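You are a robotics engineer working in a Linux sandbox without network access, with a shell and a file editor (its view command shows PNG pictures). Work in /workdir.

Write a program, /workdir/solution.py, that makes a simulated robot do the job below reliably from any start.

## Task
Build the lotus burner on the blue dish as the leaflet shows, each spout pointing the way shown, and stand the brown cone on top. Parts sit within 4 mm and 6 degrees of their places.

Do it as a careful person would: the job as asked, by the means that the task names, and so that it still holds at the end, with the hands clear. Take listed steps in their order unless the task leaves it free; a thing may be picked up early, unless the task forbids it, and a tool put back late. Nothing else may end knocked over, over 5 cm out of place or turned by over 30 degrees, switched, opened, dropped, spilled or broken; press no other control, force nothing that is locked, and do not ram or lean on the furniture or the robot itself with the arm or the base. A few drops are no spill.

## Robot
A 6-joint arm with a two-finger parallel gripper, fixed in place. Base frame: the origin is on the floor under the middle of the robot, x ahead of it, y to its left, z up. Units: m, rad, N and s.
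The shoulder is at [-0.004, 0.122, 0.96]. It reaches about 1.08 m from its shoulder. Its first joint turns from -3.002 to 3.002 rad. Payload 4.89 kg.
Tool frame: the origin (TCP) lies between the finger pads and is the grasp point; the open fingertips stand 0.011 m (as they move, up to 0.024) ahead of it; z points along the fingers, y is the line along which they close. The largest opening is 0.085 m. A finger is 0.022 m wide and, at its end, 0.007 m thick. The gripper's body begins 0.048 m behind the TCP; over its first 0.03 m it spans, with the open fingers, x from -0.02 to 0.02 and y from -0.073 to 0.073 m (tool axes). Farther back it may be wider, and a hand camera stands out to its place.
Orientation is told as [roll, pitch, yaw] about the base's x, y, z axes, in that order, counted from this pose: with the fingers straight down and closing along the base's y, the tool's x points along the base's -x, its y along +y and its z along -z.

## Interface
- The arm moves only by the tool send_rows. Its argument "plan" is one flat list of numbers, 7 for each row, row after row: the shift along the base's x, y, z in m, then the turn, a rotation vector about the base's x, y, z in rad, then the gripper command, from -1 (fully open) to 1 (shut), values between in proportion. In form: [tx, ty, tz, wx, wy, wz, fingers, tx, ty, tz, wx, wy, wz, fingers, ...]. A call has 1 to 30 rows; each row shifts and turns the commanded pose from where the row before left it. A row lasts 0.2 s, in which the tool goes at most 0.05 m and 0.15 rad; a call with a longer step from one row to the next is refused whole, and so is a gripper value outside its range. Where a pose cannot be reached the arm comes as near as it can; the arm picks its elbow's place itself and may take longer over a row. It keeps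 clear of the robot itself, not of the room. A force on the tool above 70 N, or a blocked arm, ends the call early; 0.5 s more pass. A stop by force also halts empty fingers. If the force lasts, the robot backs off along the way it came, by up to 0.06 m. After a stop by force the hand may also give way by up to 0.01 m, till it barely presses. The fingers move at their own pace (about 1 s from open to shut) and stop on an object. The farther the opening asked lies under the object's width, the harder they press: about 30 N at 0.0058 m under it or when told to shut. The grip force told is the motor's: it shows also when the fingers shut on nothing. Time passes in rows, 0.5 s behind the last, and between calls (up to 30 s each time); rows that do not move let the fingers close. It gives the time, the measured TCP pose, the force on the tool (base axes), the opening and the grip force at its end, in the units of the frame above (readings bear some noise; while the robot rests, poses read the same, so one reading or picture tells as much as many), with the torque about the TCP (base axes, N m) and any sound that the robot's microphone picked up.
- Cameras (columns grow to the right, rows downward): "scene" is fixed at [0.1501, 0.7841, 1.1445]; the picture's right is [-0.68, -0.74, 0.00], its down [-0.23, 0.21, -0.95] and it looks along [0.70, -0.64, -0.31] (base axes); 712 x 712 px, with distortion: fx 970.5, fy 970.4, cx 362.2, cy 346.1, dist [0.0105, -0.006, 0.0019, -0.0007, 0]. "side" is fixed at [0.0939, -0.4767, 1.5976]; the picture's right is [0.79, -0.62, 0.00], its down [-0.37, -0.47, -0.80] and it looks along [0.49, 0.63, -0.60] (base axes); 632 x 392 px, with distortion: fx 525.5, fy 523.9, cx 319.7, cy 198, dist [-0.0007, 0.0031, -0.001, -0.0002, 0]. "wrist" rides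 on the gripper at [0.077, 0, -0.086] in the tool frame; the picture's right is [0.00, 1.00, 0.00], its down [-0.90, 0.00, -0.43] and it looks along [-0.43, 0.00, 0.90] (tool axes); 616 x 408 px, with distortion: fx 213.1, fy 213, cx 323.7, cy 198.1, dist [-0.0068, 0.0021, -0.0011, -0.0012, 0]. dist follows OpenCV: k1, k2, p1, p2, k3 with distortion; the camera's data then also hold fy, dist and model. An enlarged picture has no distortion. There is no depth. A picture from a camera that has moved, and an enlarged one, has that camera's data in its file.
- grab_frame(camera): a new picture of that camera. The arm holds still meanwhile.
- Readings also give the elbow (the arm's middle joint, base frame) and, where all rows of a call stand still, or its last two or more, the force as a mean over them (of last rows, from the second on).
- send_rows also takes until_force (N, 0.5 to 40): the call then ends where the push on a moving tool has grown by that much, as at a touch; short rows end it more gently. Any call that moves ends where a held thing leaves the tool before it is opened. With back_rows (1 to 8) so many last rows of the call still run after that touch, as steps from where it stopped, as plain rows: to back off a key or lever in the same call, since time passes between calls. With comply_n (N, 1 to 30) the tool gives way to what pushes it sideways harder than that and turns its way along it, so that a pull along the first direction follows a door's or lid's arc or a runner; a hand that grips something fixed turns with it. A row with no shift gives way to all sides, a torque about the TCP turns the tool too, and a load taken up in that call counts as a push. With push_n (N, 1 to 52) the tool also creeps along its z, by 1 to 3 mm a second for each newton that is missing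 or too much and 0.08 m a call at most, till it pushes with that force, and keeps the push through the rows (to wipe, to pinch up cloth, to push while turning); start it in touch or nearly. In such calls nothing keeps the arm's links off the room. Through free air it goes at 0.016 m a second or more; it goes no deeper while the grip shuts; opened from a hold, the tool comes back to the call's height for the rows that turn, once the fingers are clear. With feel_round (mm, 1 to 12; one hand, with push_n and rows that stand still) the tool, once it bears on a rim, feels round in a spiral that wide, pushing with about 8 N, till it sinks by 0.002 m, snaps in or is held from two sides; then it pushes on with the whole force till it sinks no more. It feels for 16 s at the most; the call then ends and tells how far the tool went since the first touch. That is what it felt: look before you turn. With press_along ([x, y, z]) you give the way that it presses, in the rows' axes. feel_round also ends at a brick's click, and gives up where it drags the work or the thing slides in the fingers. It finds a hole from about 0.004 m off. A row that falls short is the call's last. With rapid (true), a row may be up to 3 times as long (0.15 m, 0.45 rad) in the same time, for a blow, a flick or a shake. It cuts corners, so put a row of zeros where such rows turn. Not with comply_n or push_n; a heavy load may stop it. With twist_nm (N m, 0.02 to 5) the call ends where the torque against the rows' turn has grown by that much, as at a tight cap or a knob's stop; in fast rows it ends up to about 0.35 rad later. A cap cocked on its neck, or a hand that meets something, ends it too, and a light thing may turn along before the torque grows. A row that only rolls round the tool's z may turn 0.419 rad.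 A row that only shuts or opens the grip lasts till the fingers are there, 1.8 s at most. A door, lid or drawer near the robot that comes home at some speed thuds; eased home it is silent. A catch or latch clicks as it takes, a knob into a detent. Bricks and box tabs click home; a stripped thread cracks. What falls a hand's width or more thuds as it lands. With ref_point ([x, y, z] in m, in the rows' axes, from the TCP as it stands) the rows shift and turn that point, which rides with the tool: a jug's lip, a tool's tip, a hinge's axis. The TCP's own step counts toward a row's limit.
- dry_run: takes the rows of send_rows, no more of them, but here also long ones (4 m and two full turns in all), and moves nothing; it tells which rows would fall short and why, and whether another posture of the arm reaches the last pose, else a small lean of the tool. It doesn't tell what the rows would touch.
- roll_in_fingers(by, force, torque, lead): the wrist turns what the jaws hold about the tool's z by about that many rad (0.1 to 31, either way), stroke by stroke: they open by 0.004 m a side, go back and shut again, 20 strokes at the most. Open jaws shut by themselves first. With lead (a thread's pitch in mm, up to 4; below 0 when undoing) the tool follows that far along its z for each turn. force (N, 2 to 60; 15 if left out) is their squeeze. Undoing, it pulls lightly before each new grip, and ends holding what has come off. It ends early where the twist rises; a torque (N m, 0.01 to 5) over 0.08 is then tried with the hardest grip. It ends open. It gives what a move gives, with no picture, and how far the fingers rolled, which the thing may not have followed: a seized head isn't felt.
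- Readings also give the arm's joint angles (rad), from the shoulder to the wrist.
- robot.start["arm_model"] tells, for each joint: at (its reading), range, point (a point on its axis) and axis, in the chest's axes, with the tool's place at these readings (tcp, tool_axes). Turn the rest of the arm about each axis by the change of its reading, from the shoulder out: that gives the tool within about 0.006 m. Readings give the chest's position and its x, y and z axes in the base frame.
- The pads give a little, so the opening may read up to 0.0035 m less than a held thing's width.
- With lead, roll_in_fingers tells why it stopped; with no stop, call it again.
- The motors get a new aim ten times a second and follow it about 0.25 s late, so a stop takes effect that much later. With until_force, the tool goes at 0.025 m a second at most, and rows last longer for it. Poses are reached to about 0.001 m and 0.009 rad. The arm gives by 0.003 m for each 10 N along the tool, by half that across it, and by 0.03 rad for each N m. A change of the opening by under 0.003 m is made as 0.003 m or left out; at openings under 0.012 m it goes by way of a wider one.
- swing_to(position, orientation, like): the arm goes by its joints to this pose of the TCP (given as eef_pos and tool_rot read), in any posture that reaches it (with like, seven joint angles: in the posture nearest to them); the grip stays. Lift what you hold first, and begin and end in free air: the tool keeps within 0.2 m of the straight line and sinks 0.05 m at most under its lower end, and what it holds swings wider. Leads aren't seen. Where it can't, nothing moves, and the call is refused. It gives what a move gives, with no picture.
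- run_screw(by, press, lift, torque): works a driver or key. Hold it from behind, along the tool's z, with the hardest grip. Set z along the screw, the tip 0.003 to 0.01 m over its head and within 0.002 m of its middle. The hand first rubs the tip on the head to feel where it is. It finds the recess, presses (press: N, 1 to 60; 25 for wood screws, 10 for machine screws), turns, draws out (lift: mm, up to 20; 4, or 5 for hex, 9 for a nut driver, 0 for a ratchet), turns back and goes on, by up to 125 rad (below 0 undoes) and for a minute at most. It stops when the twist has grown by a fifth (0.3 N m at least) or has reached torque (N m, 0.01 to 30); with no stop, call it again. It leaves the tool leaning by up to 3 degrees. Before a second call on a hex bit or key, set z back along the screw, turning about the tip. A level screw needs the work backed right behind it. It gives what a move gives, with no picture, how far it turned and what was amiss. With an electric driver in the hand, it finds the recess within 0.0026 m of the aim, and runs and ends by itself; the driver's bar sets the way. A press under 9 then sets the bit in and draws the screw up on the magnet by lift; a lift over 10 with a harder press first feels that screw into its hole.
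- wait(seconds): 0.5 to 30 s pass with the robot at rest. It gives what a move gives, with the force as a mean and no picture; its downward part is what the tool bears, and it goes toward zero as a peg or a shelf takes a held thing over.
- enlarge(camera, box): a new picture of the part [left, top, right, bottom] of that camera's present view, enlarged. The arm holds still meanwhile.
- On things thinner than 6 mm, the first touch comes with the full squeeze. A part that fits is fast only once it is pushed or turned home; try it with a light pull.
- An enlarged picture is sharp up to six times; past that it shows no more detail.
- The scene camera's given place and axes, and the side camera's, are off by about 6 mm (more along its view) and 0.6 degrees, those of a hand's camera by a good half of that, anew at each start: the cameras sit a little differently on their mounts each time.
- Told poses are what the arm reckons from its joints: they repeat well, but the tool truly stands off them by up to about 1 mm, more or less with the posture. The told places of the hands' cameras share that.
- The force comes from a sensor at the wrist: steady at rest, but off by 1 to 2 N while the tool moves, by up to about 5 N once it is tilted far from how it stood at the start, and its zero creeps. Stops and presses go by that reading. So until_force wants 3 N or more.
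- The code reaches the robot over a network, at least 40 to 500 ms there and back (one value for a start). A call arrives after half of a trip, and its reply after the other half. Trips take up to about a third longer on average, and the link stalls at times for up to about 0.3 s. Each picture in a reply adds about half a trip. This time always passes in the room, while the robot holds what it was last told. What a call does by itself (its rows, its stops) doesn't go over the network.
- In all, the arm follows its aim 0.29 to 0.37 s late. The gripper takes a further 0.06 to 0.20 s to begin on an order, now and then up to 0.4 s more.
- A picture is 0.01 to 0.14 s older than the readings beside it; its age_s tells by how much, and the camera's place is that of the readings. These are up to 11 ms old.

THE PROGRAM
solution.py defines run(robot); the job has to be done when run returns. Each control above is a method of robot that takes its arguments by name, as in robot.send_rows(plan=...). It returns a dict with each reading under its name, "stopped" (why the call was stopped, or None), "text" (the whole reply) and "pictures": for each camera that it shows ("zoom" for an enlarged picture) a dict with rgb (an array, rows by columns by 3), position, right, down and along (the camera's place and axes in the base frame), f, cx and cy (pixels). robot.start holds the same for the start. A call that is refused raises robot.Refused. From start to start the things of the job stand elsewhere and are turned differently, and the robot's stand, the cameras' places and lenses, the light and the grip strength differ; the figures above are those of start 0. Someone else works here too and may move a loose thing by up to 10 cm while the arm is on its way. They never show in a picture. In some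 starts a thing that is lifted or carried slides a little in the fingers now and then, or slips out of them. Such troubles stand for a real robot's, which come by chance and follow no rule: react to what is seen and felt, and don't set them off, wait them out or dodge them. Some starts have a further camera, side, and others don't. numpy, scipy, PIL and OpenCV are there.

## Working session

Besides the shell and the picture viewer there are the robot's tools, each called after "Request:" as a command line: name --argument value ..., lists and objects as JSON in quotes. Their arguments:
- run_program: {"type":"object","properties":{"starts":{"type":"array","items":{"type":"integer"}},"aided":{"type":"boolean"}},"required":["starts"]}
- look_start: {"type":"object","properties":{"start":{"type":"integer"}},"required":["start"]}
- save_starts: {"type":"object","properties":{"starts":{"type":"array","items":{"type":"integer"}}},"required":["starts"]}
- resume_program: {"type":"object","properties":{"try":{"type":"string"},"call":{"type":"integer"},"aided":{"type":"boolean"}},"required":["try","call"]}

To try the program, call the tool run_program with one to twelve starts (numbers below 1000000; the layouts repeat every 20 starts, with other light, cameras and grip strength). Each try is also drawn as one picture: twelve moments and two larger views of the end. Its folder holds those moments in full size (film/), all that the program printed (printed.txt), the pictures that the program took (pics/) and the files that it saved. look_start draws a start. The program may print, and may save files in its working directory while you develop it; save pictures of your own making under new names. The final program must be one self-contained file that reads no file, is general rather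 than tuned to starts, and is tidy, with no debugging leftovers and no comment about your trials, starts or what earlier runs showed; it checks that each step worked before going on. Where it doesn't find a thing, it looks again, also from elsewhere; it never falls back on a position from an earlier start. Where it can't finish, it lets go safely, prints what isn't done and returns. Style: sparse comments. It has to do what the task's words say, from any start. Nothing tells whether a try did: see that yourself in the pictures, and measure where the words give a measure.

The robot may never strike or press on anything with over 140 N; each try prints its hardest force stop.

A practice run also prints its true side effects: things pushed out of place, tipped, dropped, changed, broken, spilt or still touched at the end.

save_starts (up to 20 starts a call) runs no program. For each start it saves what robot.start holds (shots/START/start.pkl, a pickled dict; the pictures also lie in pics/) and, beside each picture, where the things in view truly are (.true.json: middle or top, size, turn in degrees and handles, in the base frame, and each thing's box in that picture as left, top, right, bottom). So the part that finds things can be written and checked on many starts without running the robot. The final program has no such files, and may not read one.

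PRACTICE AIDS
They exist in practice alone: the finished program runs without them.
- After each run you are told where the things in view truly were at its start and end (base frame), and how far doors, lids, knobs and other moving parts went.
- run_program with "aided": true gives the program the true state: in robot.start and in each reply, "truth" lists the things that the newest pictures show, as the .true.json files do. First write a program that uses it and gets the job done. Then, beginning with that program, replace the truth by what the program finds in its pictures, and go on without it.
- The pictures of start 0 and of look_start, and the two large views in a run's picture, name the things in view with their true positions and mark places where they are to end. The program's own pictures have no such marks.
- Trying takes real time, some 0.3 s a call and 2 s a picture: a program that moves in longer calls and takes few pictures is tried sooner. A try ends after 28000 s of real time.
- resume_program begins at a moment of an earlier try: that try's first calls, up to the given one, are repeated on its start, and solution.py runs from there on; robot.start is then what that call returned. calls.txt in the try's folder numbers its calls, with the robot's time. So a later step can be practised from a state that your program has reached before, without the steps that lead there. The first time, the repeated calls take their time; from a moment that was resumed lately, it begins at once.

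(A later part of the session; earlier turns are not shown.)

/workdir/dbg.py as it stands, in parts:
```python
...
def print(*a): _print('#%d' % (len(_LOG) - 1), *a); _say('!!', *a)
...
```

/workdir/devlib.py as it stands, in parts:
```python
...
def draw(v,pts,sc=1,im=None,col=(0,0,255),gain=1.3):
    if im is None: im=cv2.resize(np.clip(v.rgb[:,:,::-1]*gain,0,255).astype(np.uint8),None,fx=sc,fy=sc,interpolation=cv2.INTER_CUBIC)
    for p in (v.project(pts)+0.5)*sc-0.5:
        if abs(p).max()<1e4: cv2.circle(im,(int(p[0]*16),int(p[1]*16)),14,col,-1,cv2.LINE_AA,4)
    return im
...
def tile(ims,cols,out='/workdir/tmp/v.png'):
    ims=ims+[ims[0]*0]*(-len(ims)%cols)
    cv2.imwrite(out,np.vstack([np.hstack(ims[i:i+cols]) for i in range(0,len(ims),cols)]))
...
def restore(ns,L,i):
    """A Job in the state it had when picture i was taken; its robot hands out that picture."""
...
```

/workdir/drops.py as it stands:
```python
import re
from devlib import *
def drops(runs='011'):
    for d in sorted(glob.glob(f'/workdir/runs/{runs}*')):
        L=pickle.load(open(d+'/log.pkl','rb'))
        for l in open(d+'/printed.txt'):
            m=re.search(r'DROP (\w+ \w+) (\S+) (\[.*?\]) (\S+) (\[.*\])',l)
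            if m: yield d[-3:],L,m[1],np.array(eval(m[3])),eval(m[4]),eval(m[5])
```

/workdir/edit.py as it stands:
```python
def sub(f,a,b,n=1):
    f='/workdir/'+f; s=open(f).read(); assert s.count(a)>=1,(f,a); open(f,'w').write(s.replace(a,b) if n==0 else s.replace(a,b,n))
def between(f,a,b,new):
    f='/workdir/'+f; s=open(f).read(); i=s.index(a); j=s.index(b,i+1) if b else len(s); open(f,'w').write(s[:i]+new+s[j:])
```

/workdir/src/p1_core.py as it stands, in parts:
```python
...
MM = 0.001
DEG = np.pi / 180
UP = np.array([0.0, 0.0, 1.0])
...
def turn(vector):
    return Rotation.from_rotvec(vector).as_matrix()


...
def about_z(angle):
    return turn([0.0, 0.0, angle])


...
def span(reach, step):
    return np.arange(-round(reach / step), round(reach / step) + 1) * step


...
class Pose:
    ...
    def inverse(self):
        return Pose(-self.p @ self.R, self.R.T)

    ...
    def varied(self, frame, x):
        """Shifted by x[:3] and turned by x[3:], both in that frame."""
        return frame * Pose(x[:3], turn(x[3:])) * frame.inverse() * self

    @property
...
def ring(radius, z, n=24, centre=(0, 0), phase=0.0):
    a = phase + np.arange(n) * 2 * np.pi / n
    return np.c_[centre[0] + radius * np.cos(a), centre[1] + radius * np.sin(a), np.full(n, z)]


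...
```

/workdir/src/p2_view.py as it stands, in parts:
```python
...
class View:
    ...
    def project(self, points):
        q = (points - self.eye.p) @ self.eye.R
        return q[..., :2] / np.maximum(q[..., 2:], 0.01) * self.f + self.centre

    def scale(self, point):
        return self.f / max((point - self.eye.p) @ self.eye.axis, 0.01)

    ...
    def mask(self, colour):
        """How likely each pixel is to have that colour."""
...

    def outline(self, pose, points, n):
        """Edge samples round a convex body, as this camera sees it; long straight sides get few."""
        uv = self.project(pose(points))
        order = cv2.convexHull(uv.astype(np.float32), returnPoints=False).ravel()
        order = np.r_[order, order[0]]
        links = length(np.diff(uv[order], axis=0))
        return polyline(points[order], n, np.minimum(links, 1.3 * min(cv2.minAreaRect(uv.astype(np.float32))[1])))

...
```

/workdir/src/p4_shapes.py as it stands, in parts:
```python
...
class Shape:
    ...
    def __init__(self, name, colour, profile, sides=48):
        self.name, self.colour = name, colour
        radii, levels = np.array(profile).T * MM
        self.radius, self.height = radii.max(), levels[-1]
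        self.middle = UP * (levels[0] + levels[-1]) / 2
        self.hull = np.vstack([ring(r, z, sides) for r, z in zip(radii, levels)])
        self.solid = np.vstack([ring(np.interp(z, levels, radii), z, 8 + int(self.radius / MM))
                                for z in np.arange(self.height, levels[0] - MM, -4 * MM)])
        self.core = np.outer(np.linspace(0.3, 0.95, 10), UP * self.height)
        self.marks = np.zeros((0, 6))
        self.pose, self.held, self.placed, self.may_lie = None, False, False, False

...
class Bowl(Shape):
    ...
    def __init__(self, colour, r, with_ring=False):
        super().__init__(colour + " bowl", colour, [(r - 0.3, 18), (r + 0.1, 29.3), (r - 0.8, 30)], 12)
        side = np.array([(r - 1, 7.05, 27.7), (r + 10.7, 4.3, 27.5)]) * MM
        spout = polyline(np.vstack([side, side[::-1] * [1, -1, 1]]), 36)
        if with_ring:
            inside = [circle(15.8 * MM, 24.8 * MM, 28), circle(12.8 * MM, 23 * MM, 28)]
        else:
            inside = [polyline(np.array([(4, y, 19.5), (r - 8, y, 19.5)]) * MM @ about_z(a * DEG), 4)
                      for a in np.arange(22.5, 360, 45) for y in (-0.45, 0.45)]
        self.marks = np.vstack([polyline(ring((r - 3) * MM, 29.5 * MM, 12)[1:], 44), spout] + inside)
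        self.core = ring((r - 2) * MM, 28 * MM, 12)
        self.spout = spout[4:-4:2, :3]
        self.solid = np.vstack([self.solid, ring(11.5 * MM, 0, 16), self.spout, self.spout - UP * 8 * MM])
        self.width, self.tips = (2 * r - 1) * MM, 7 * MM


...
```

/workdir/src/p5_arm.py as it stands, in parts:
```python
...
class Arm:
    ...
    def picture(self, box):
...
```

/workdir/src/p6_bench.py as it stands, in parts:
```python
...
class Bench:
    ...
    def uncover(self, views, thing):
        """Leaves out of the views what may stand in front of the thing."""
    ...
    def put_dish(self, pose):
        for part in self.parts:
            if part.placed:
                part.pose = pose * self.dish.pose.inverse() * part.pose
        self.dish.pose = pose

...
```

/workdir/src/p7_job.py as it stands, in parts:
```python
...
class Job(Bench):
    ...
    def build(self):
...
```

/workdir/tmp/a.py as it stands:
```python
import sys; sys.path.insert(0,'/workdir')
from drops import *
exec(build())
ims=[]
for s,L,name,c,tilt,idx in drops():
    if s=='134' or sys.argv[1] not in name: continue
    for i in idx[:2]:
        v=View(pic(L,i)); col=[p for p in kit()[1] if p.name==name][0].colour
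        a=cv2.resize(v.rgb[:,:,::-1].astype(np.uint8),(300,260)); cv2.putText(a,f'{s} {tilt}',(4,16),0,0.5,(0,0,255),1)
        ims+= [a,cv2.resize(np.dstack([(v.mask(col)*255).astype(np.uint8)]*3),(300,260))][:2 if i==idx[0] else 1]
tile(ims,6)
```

View /workdir/tmp/v.png

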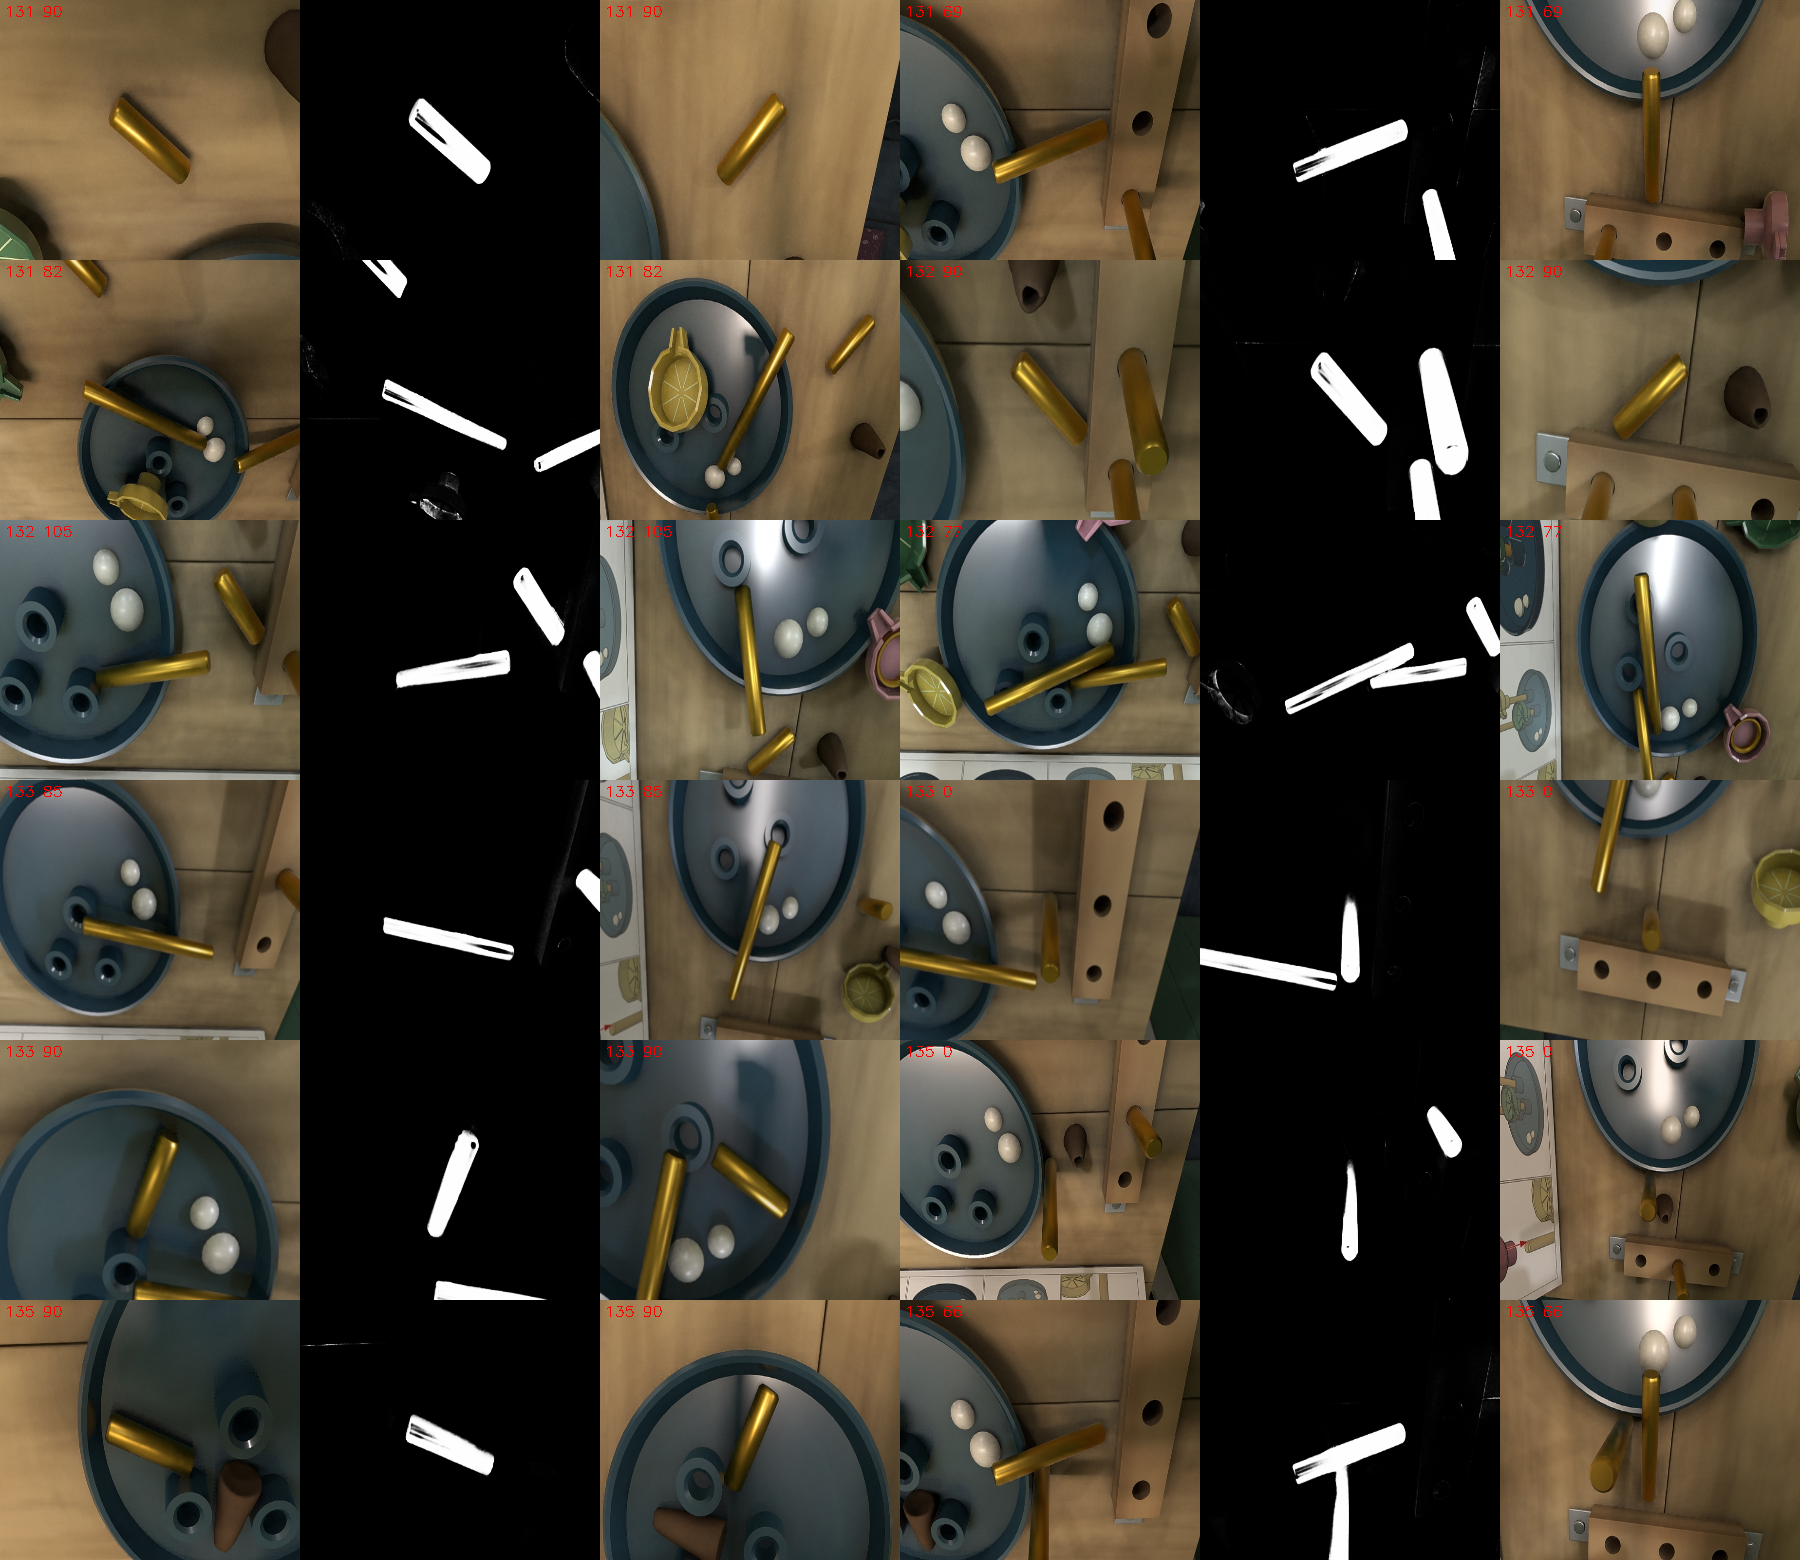

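```bash
cd /workdir && sed -i "s/sys.argv\[1\] not in name/'stem' in name/; s/(300,260)/(240,200)/g; s/tile(ims,6)/tile(ims,9)/" tmp/a.py && python3 tmp/a.py
```

```text
(no output)
```

View /workdir/tmp/v.png

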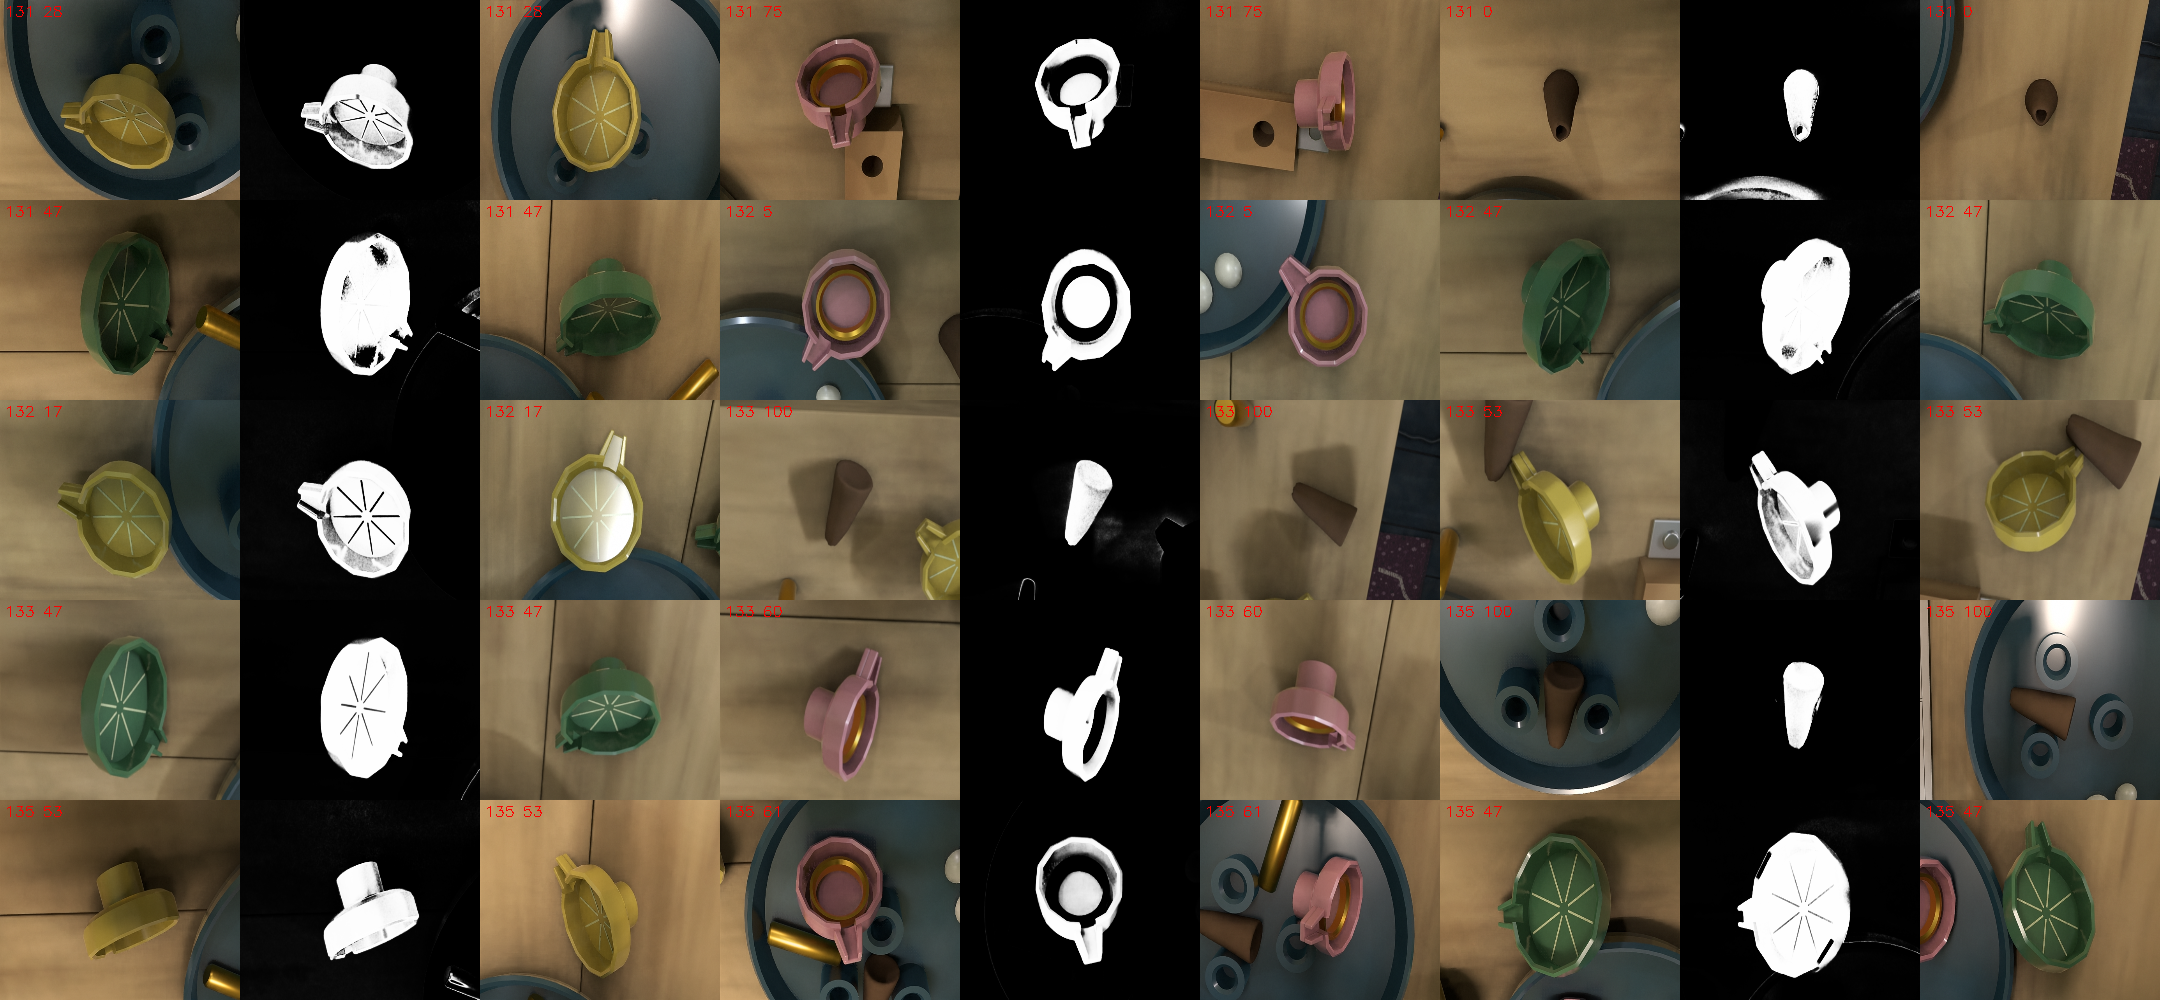

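```bash
cd /workdir && python3 - <<'E'
from edit import *
sub('src/p2_view.py','''    def outline(self, pose, points, n):''','''    def evidence(self, shape):
        """At half size: 1 where the shape's colour is, -1 where not, 0 where something else may be in front."""
        patch = cv2.morphologyEx((self.mask(shape.colour) > 0.5).astype(np.uint8), cv2.MORPH_CLOSE, np.ones((5, 5)))
        if shape.has_spout:
            cv2.fillPoly(patch, cv2.findContours(patch, cv2.RETR_EXTERNAL, cv2.CHAIN_APPROX_SIMPLE)[0], 1)
        signs = np.where(self.hidden > 0, patch * (shape.colour != "brass"), 2.0 * patch - 1)
        return cv2.pyrDown(signs.astype(np.float32))

    def outline(self, pose, points, n):''')
open('/workdir/src/p3_fit.py','a').write('''

class Silhouettes:
    """Fits a shape to the patches of its colour, however it lies."""

    def __init__(self, views, shape):
        self.views, self.shape = views, shape
        self.evidence = [view.evidence(shape) for view in views]

    def cover(self, pose):
        """The evidence under the shape in that pose, and the shape's area, both in square metres."""
        sums, pieces = np.zeros(2), [pose(piece) for piece in self.shape.pieces]
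        for view, evidence in zip(self.views, self.evidence):
            drawn = np.zeros(evidence.shape, np.uint8)
            for piece in pieces:
                cv2.fillConvexPoly(drawn, cv2.convexHull((8 * view.project(piece)).astype(np.int32)), 1, shift=4)
            area = cv2.countNonZero(drawn) * (2 / view.scale(view.focus)) ** 2
            sums += cv2.mean(evidence, drawn)[0] * area, area
        return sums

    def merit(self, pose):
        return self.cover(pose)[0]

    def quality(self, pose):
        evidence, area = self.cover(pose)
        return evidence / max(area, 1e-4)

    def climb(self, pose, steps, free=range(6), axes=None):
        """Improves the pose by ever smaller moves about its middle, along its own axes or the given ones."""
        moves = np.diag([1, 1, 1] + [2 / max(self.shape.height, 2 * self.shape.radius)] * 3)[list(free)]
        best = self.merit(pose)
        for step in steps:
            before = -np.inf
            while best > before:
                before = best
                for move in step * np.vstack([moves, -moves]):
                    trial = pose.varied(Pose(pose(self.shape.middle), pose.R if axes is None else axes), move)
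                    best, pose = max((best, pose), (self.merit(trial), trial), key=lambda t: t[0])
        return pose

    def spin(self, pose):
        spins = span(np.pi * self.shape.has_spout, 12 * DEG)
        return max((pose * Pose(np.zeros(3), about_z(a)) for a in spins), key=self.merit)

    def search(self, point):
        leans = [(0, 0), (180, 0)] + list(itertools.product((50, 95), range(0, 360, 40)))
        turns = [about_z(heading * DEG) @ turn([0, tilt * DEG, 0]) for tilt, heading in leans]
        poses = [self.climb(Pose(point - R @ self.shape.middle, R), (8 * MM, 4 * MM), range(5)) for R in turns]
        poses = [self.climb(self.spin(pose), (2 * MM, MM)) for pose in sorted(poses, key=self.merit)[-5:]]
        return self.climb(self.spin(max(poses, key=self.merit)), (2 * MM, MM, 0.5 * MM, 0.25 * MM))
''')
sub('src/p3_fit.py','''    def __init__(self, views, shape):
        self.views, self.shape = views, shape
''','''    def __init__(self, views, shape, point):
        self.views, self.shape, self.point = views, shape, point
''')
sub('src/p3_fit.py','view.scale(view.focus)','view.scale(self.point)')
sub('src/p3_fit.py','def search(self, point):','def search(self):')
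sub('src/p3_fit.py','Pose(point - R @','Pose(self.point - R @')
sub('src/p4_shapes.py','''        self.marks = np.zeros((0, 6))
''','''        self.marks, self.pieces = np.zeros((0, 6)), [self.hull[::max(sides // 16, 1)]]
''')
sub('src/p4_shapes.py','''        self.solid = np.vstack([self.solid, ring(11.5 * MM, 0, 16), self.spout, self.spout - UP * 8 * MM])
''','''        collar = np.vstack([ring(11.5 * MM, z, 16) for z in (0, 18 * MM)])
        self.pieces += [collar, np.vstack([side, side * [1, -1, 1], side * [1, 1, 0.7], side * [1, -1, 0.7]])]
        self.solid = np.vstack([self.solid, collar, self.spout, self.spout - UP * 8 * MM])
''')
E
cat > t15.py <<'E'
import sys,time
from drops import *
from multiprocessing import Pool
exec(build())
D=[d for d in drops() if d[0]!='134' and sys.argv[1] in d[2]]
def one(k):
    cv2.setNumThreads(1)
    s,L,name,c,tilt,idx=D[k]; views=[]
    for i in idx:
        j=restore(globals(),L,i); views.append(j.arm.picture([0]*4))
    part=[p for p in j.parts if p.name==name][0]; j.uncover(views,part)
    t0=time.time(); rng=np.random.default_rng(k)
    p0=c+rng.normal(0,0.006,3)
    S=Silhouettes(views,part,p0); pose=S.search()
    m=pose(UP*(0.042 if 'cone' in name else part.height)/2+np.array([0.006*part.has_spout,0,0]))
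    print(s,name,'tilt',tilt,round(pose.tilt/DEG,1),'err',(m-c)*1000,'q',round(S.quality(pose),2),'low',round((pose(part.solid)[:,2].min()-j.table)*1000,1),'t',round(time.time()-t0,1),flush=True)
    return [cv2.resize(draw(v,np.vstack([pose(q) for q in part.pieces]),1,gain=1),(270,200)) for v in views[:2]]
with Pool(2) as p: tile(sum(p.map(one,range(len(D)),1),[]),8)
E
python3 t15.py ' '
```

```text
131 short stem tilt 90 91.4 err [-0.18  0.74 -0.58] q 0.78 low -0.4 t 0.7
131 yellow bowl tilt 28 33.1 err [-0.56  0.39 -1.3 ] q 0.91 low 18.5 t 1.0
131 pink bowl tilt 75 75.9 err [-0.4   0.04 -0.5 ] q 0.88 low -1.1 t 0.9
131 medium stem tilt 69 112.4 err [-0.88  1.24 -0.99] q 0.75 low -0.8 t 0.9
131 long stem tilt 82 81.1 err [ 0.04 -0.02 -1.78] q 0.65 low 7.1 t 0.8
131 brown cone tilt 0 0.8 err [-0.2   0.51  0.06] q 0.82 low 0.3 t 0.8
131 green bowl tilt 47 48.8 err [ 0.22  0.73 -0.91] q 0.93 low -1.3 t 1.0
132 pink bowl tilt 5 10.0 err [ 0.29 -0.81 -0.17] q 0.96 low 0.9 t 1.1
132 short stem tilt 90 90.8 err [-0.07  0.22 -0.71] q 0.87 low -0.7 t 0.8
132 green bowl tilt 47 49.2 err [-0.52 -0.77 -0.61] q 0.96 low -1.1 t 1.1
132 medium stem tilt 105 107.4 err [-0.5  -0.19 -2.48] q 0.65 low 5.8 t 0.8
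132 yellow bowl tilt 17 23.5 err [-0.96 -0.67  1.26] q 0.92 low 1.5 t 1.0
132 long stem tilt 77 76.6 err [ 0.14  0.23 -1.31] q 0.63 low 7.9 t 0.8
133 brown cone tilt 100 97.2 err [ 1.03 -0.09 -1.79] q 0.91 low -1.8 t 0.7
133 yellow bowl tilt 53 52.7 err [ 0.12 -0.55 -2.51] q 0.76 low -3.3 t 0.9
133 long stem tilt 85 94.5 err [ 0.13 -0.03 -2.11] q 0.66 low 19.1 t 0.8
133 medium stem tilt 0 28.8 err [-0.1  -0.13  0.83] q 0.7 low 7.7 t 0.8
133 green bowl tilt 47 48.5 err [ 0.95 -0.12 -1.27] q 0.94 low -2.1 t 0.9
133 short stem tilt 90 83.0 err [ 0.62  0.12 -1.96] q 0.64 low 4.8 t 0.7
133 pink bowl tilt 60 60.4 err [ 0.09  0.68 -0.4 ] q 0.93 low -1.5 t 1.0
135 long stem tilt 0 29.5 err [-1.15  0.07  1.73] q 0.49 low 10.1 t 1.0
135 brown cone tilt 100 98.6 err [ 0.96 -0.31  1.61] q 0.61 low 9.2 t 0.7
135 short stem tilt 90 87.2 err [0.52 0.34 0.81] q 0.69 low 9.1 t 0.7
135 yellow bowl tilt 53 53.5 err [ 0.6  -0.62 -0.2 ] q 0.95 low -1.9 t 1.0
135 pink bowl tilt 61 62.6 err [0.1  0.24 0.7 ] q 0.95 low 7.7 t 1.0
135 green bowl tilt 47 50.6 err [ 0.68 -0.93  0.94] q 0.94 low -0.7 t 1.0
135 medium stem tilt 66 67.8 err [0.71 0.59 0.7 ] q 0.82 low 3.3 t 0.9
```

View /workdir/tmp/v.png

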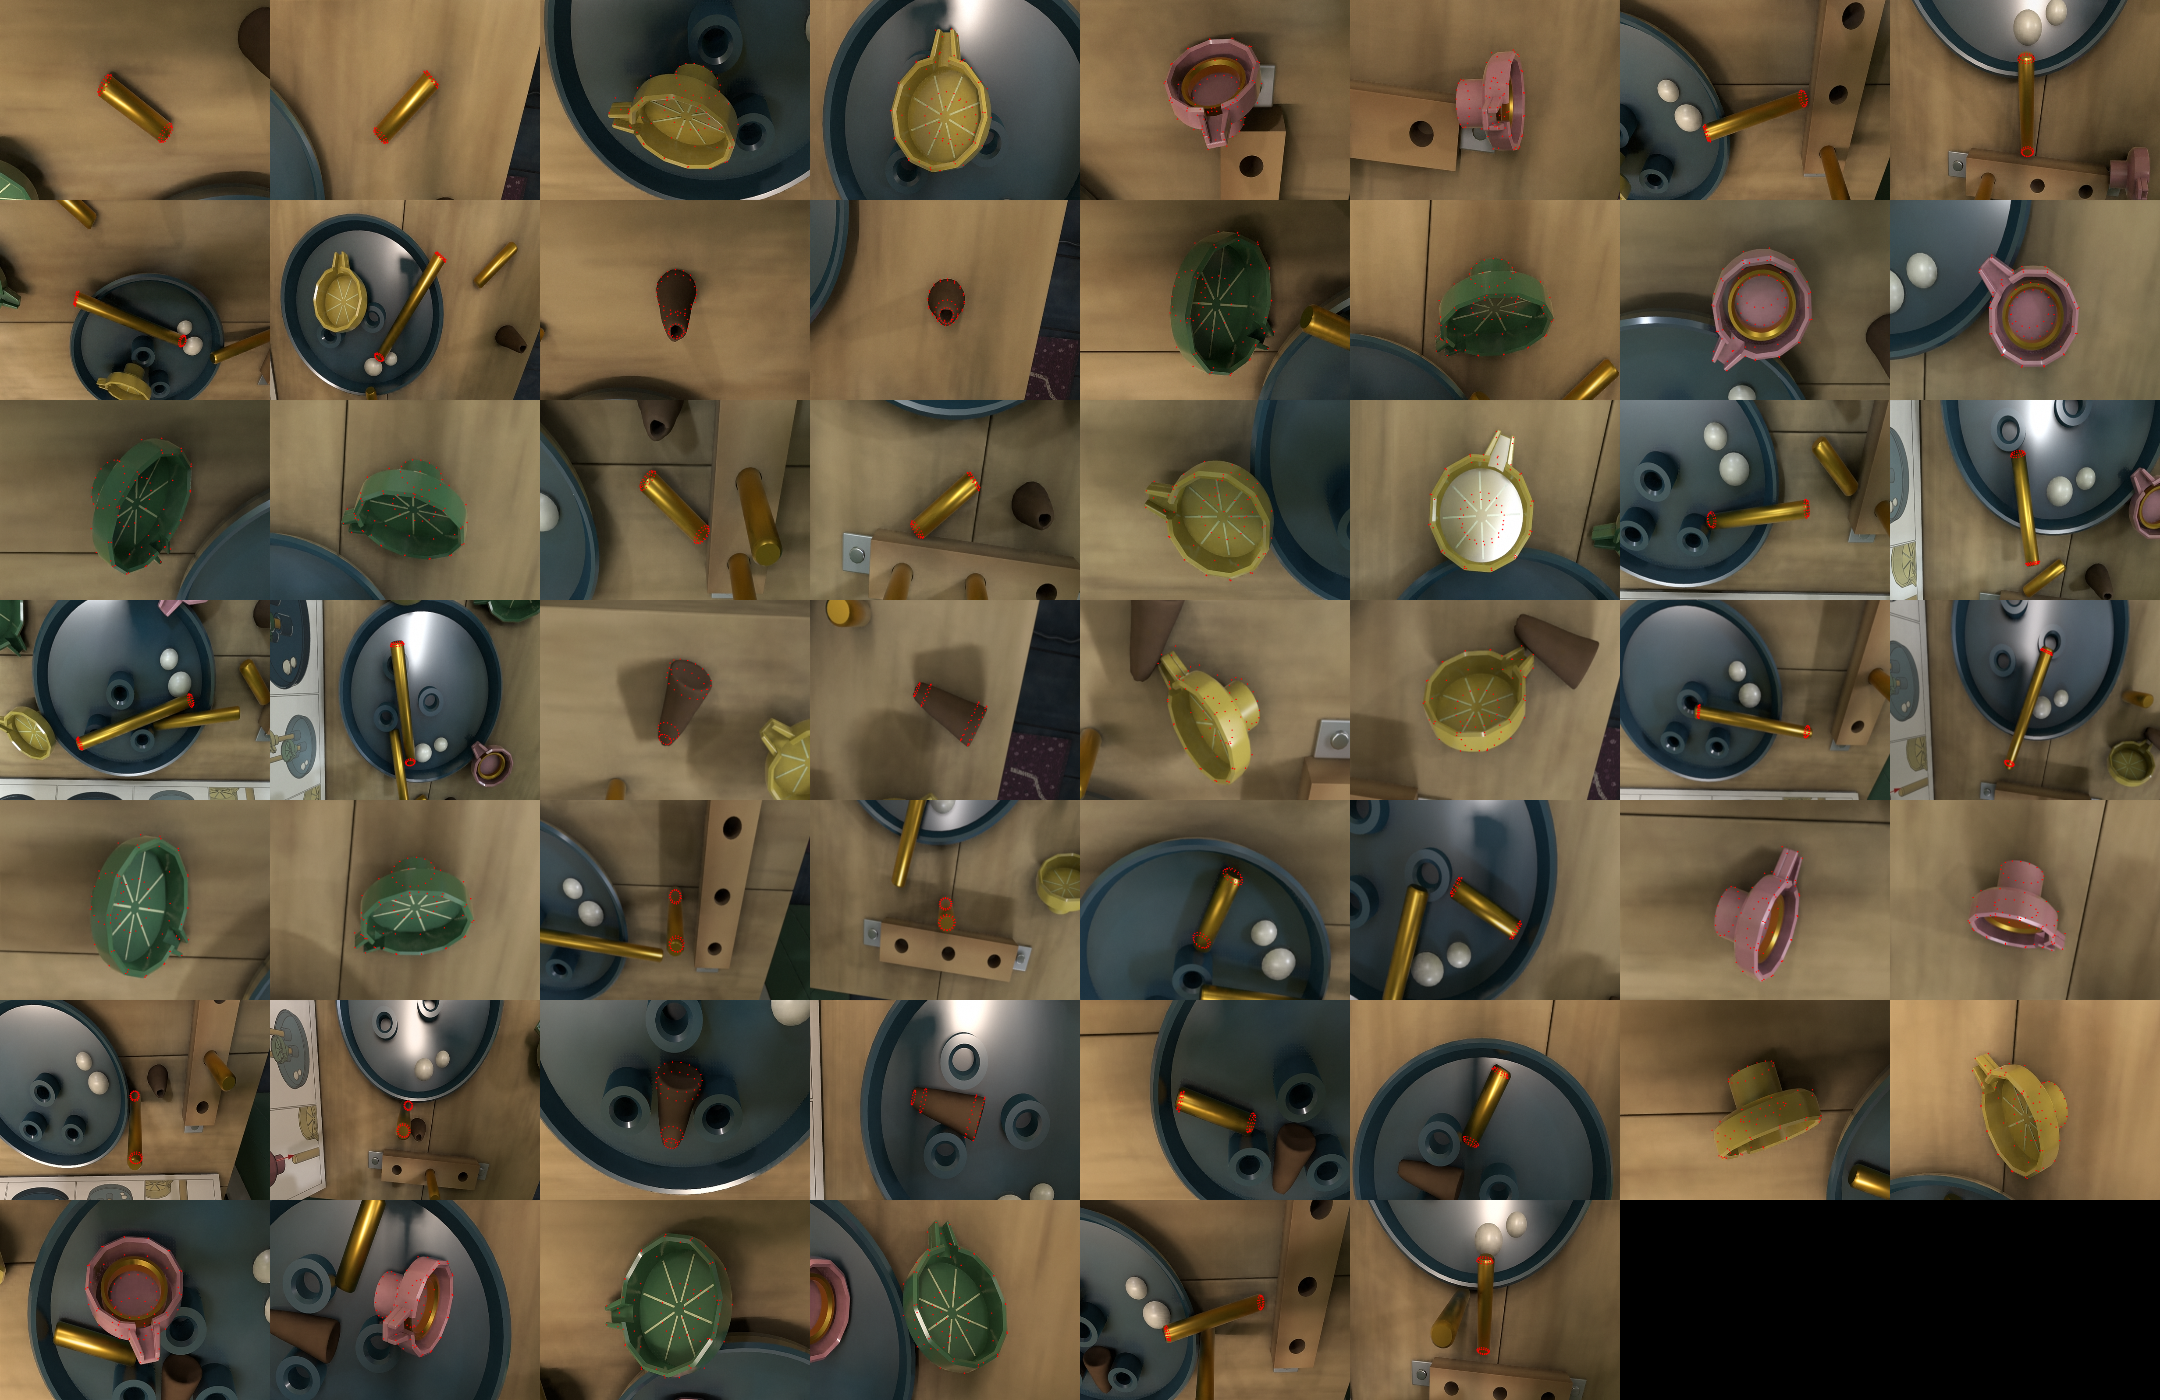

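```bash
cd /workdir && python3 - <<'E'
from edit import *
sub('src/p1_core.py','''        return frame * Pose(x[:3], turn(x[3:])) * frame.inverse() * self
''','''        R = turn(frame.R @ x[3:])
        return Pose(frame(x[:3]) + R @ (self.p - frame.p), R @ self.R)
''')
sub('src/p6_bench.py','''                part.pose = pose * self.dish.pose.inverse() * part.pose
''','''                part.pose = pose * self.dish.pose.inverse() * part.pose
''')
E
python3 t15.py ' '
```

```text
131 short stem tilt 90 91.4 err [-0.18  0.74 -0.58] q 0.78 low -0.4 t 0.7
131 yellow bowl tilt 28 33.1 err [-0.56  0.39 -1.3 ] q 0.91 low 18.5 t 1.0
131 pink bowl tilt 75 75.9 err [-0.4   0.04 -0.5 ] q 0.88 low -1.1 t 0.9
131 medium stem tilt 69 67.5 err [-0.53  1.   -1.96] q 0.76 low -1.9 t 0.9
131 long stem tilt 82 81.1 err [ 0.04 -0.02 -1.78] q 0.65 low 7.1 t 0.9
131 brown cone tilt 0 0.8 err [-0.2   0.51  0.06] q 0.82 low 0.3 t 0.8
131 green bowl tilt 47 48.8 err [ 0.22  0.73 -0.91] q 0.93 low -1.3 t 1.1
132 pink bowl tilt 5 6.0 err [ 0.48 -1.19 -0.34] q 0.95 low 0.1 t 1.1
132 short stem tilt 90 90.8 err [-0.07  0.22 -0.71] q 0.87 low -0.7 t 0.8
132 green bowl tilt 47 48.4 err [-0.26 -0.63 -1.36] q 0.95 low -2.0 t 1.1
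132 medium stem tilt 105 71.1 err [-0.22  0.26 -1.68] q 0.66 low 5.3 t 0.8
132 yellow bowl tilt 17 23.4 err [-0.89 -0.35  0.81] q 0.91 low 0.9 t 1.1
133 brown cone tilt 100 97.2 err [ 1.03 -0.09 -1.79] q 0.91 low -1.8 t 0.8
132 long stem tilt 77 76.6 err [ 0.14  0.23 -1.31] q 0.63 low 7.9 t 1.0
133 long stem tilt 85 84.6 err [ 0.06  0.12 -2.31] q 0.62 low 17.6 t 1.0
133 yellow bowl tilt 53 52.5 err [ 0.14 -0.68 -2.52] q 0.76 low -3.1 t 1.1
133 green bowl tilt 47 48.5 err [ 0.95 -0.12 -1.27] q 0.94 low -2.1 t 1.0
133 medium stem tilt 0 1.6 err [-0.01 -1.13 -0.96] q 0.56 low 1.0 t 0.9
133 short stem tilt 90 83.0 err [ 0.62  0.12 -1.96] q 0.64 low 4.8 t 0.7
133 pink bowl tilt 60 60.8 err [-0.18  0.74 -0.49] q 0.93 low -1.7 t 1.0
135 brown cone tilt 100 100.1 err [ 0.96 -0.3   1.59] q 0.6 low 9.4 t 0.7
135 long stem tilt 0 178.8 err [-0.47  1.07 -0.79] q 0.38 low -1.7 t 1.0
135 short stem tilt 90 90.1 err [ 0.72 -0.23 -0.78] q 0.56 low 7.5 t 0.7
135 yellow bowl tilt 53 53.5 err [ 0.6  -0.62 -0.2 ] q 0.95 low -1.9 t 1.0
135 pink bowl tilt 61 62.9 err [0.36 0.23 1.1 ] q 0.92 low 7.3 t 1.0
135 green bowl tilt 47 49.8 err [ 0.81 -1.13  0.68] q 0.93 low -1.2 t 1.1
135 medium stem tilt 66 64.1 err [0.45 0.74 0.24] q 0.78 low -1.8 t 0.9
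```

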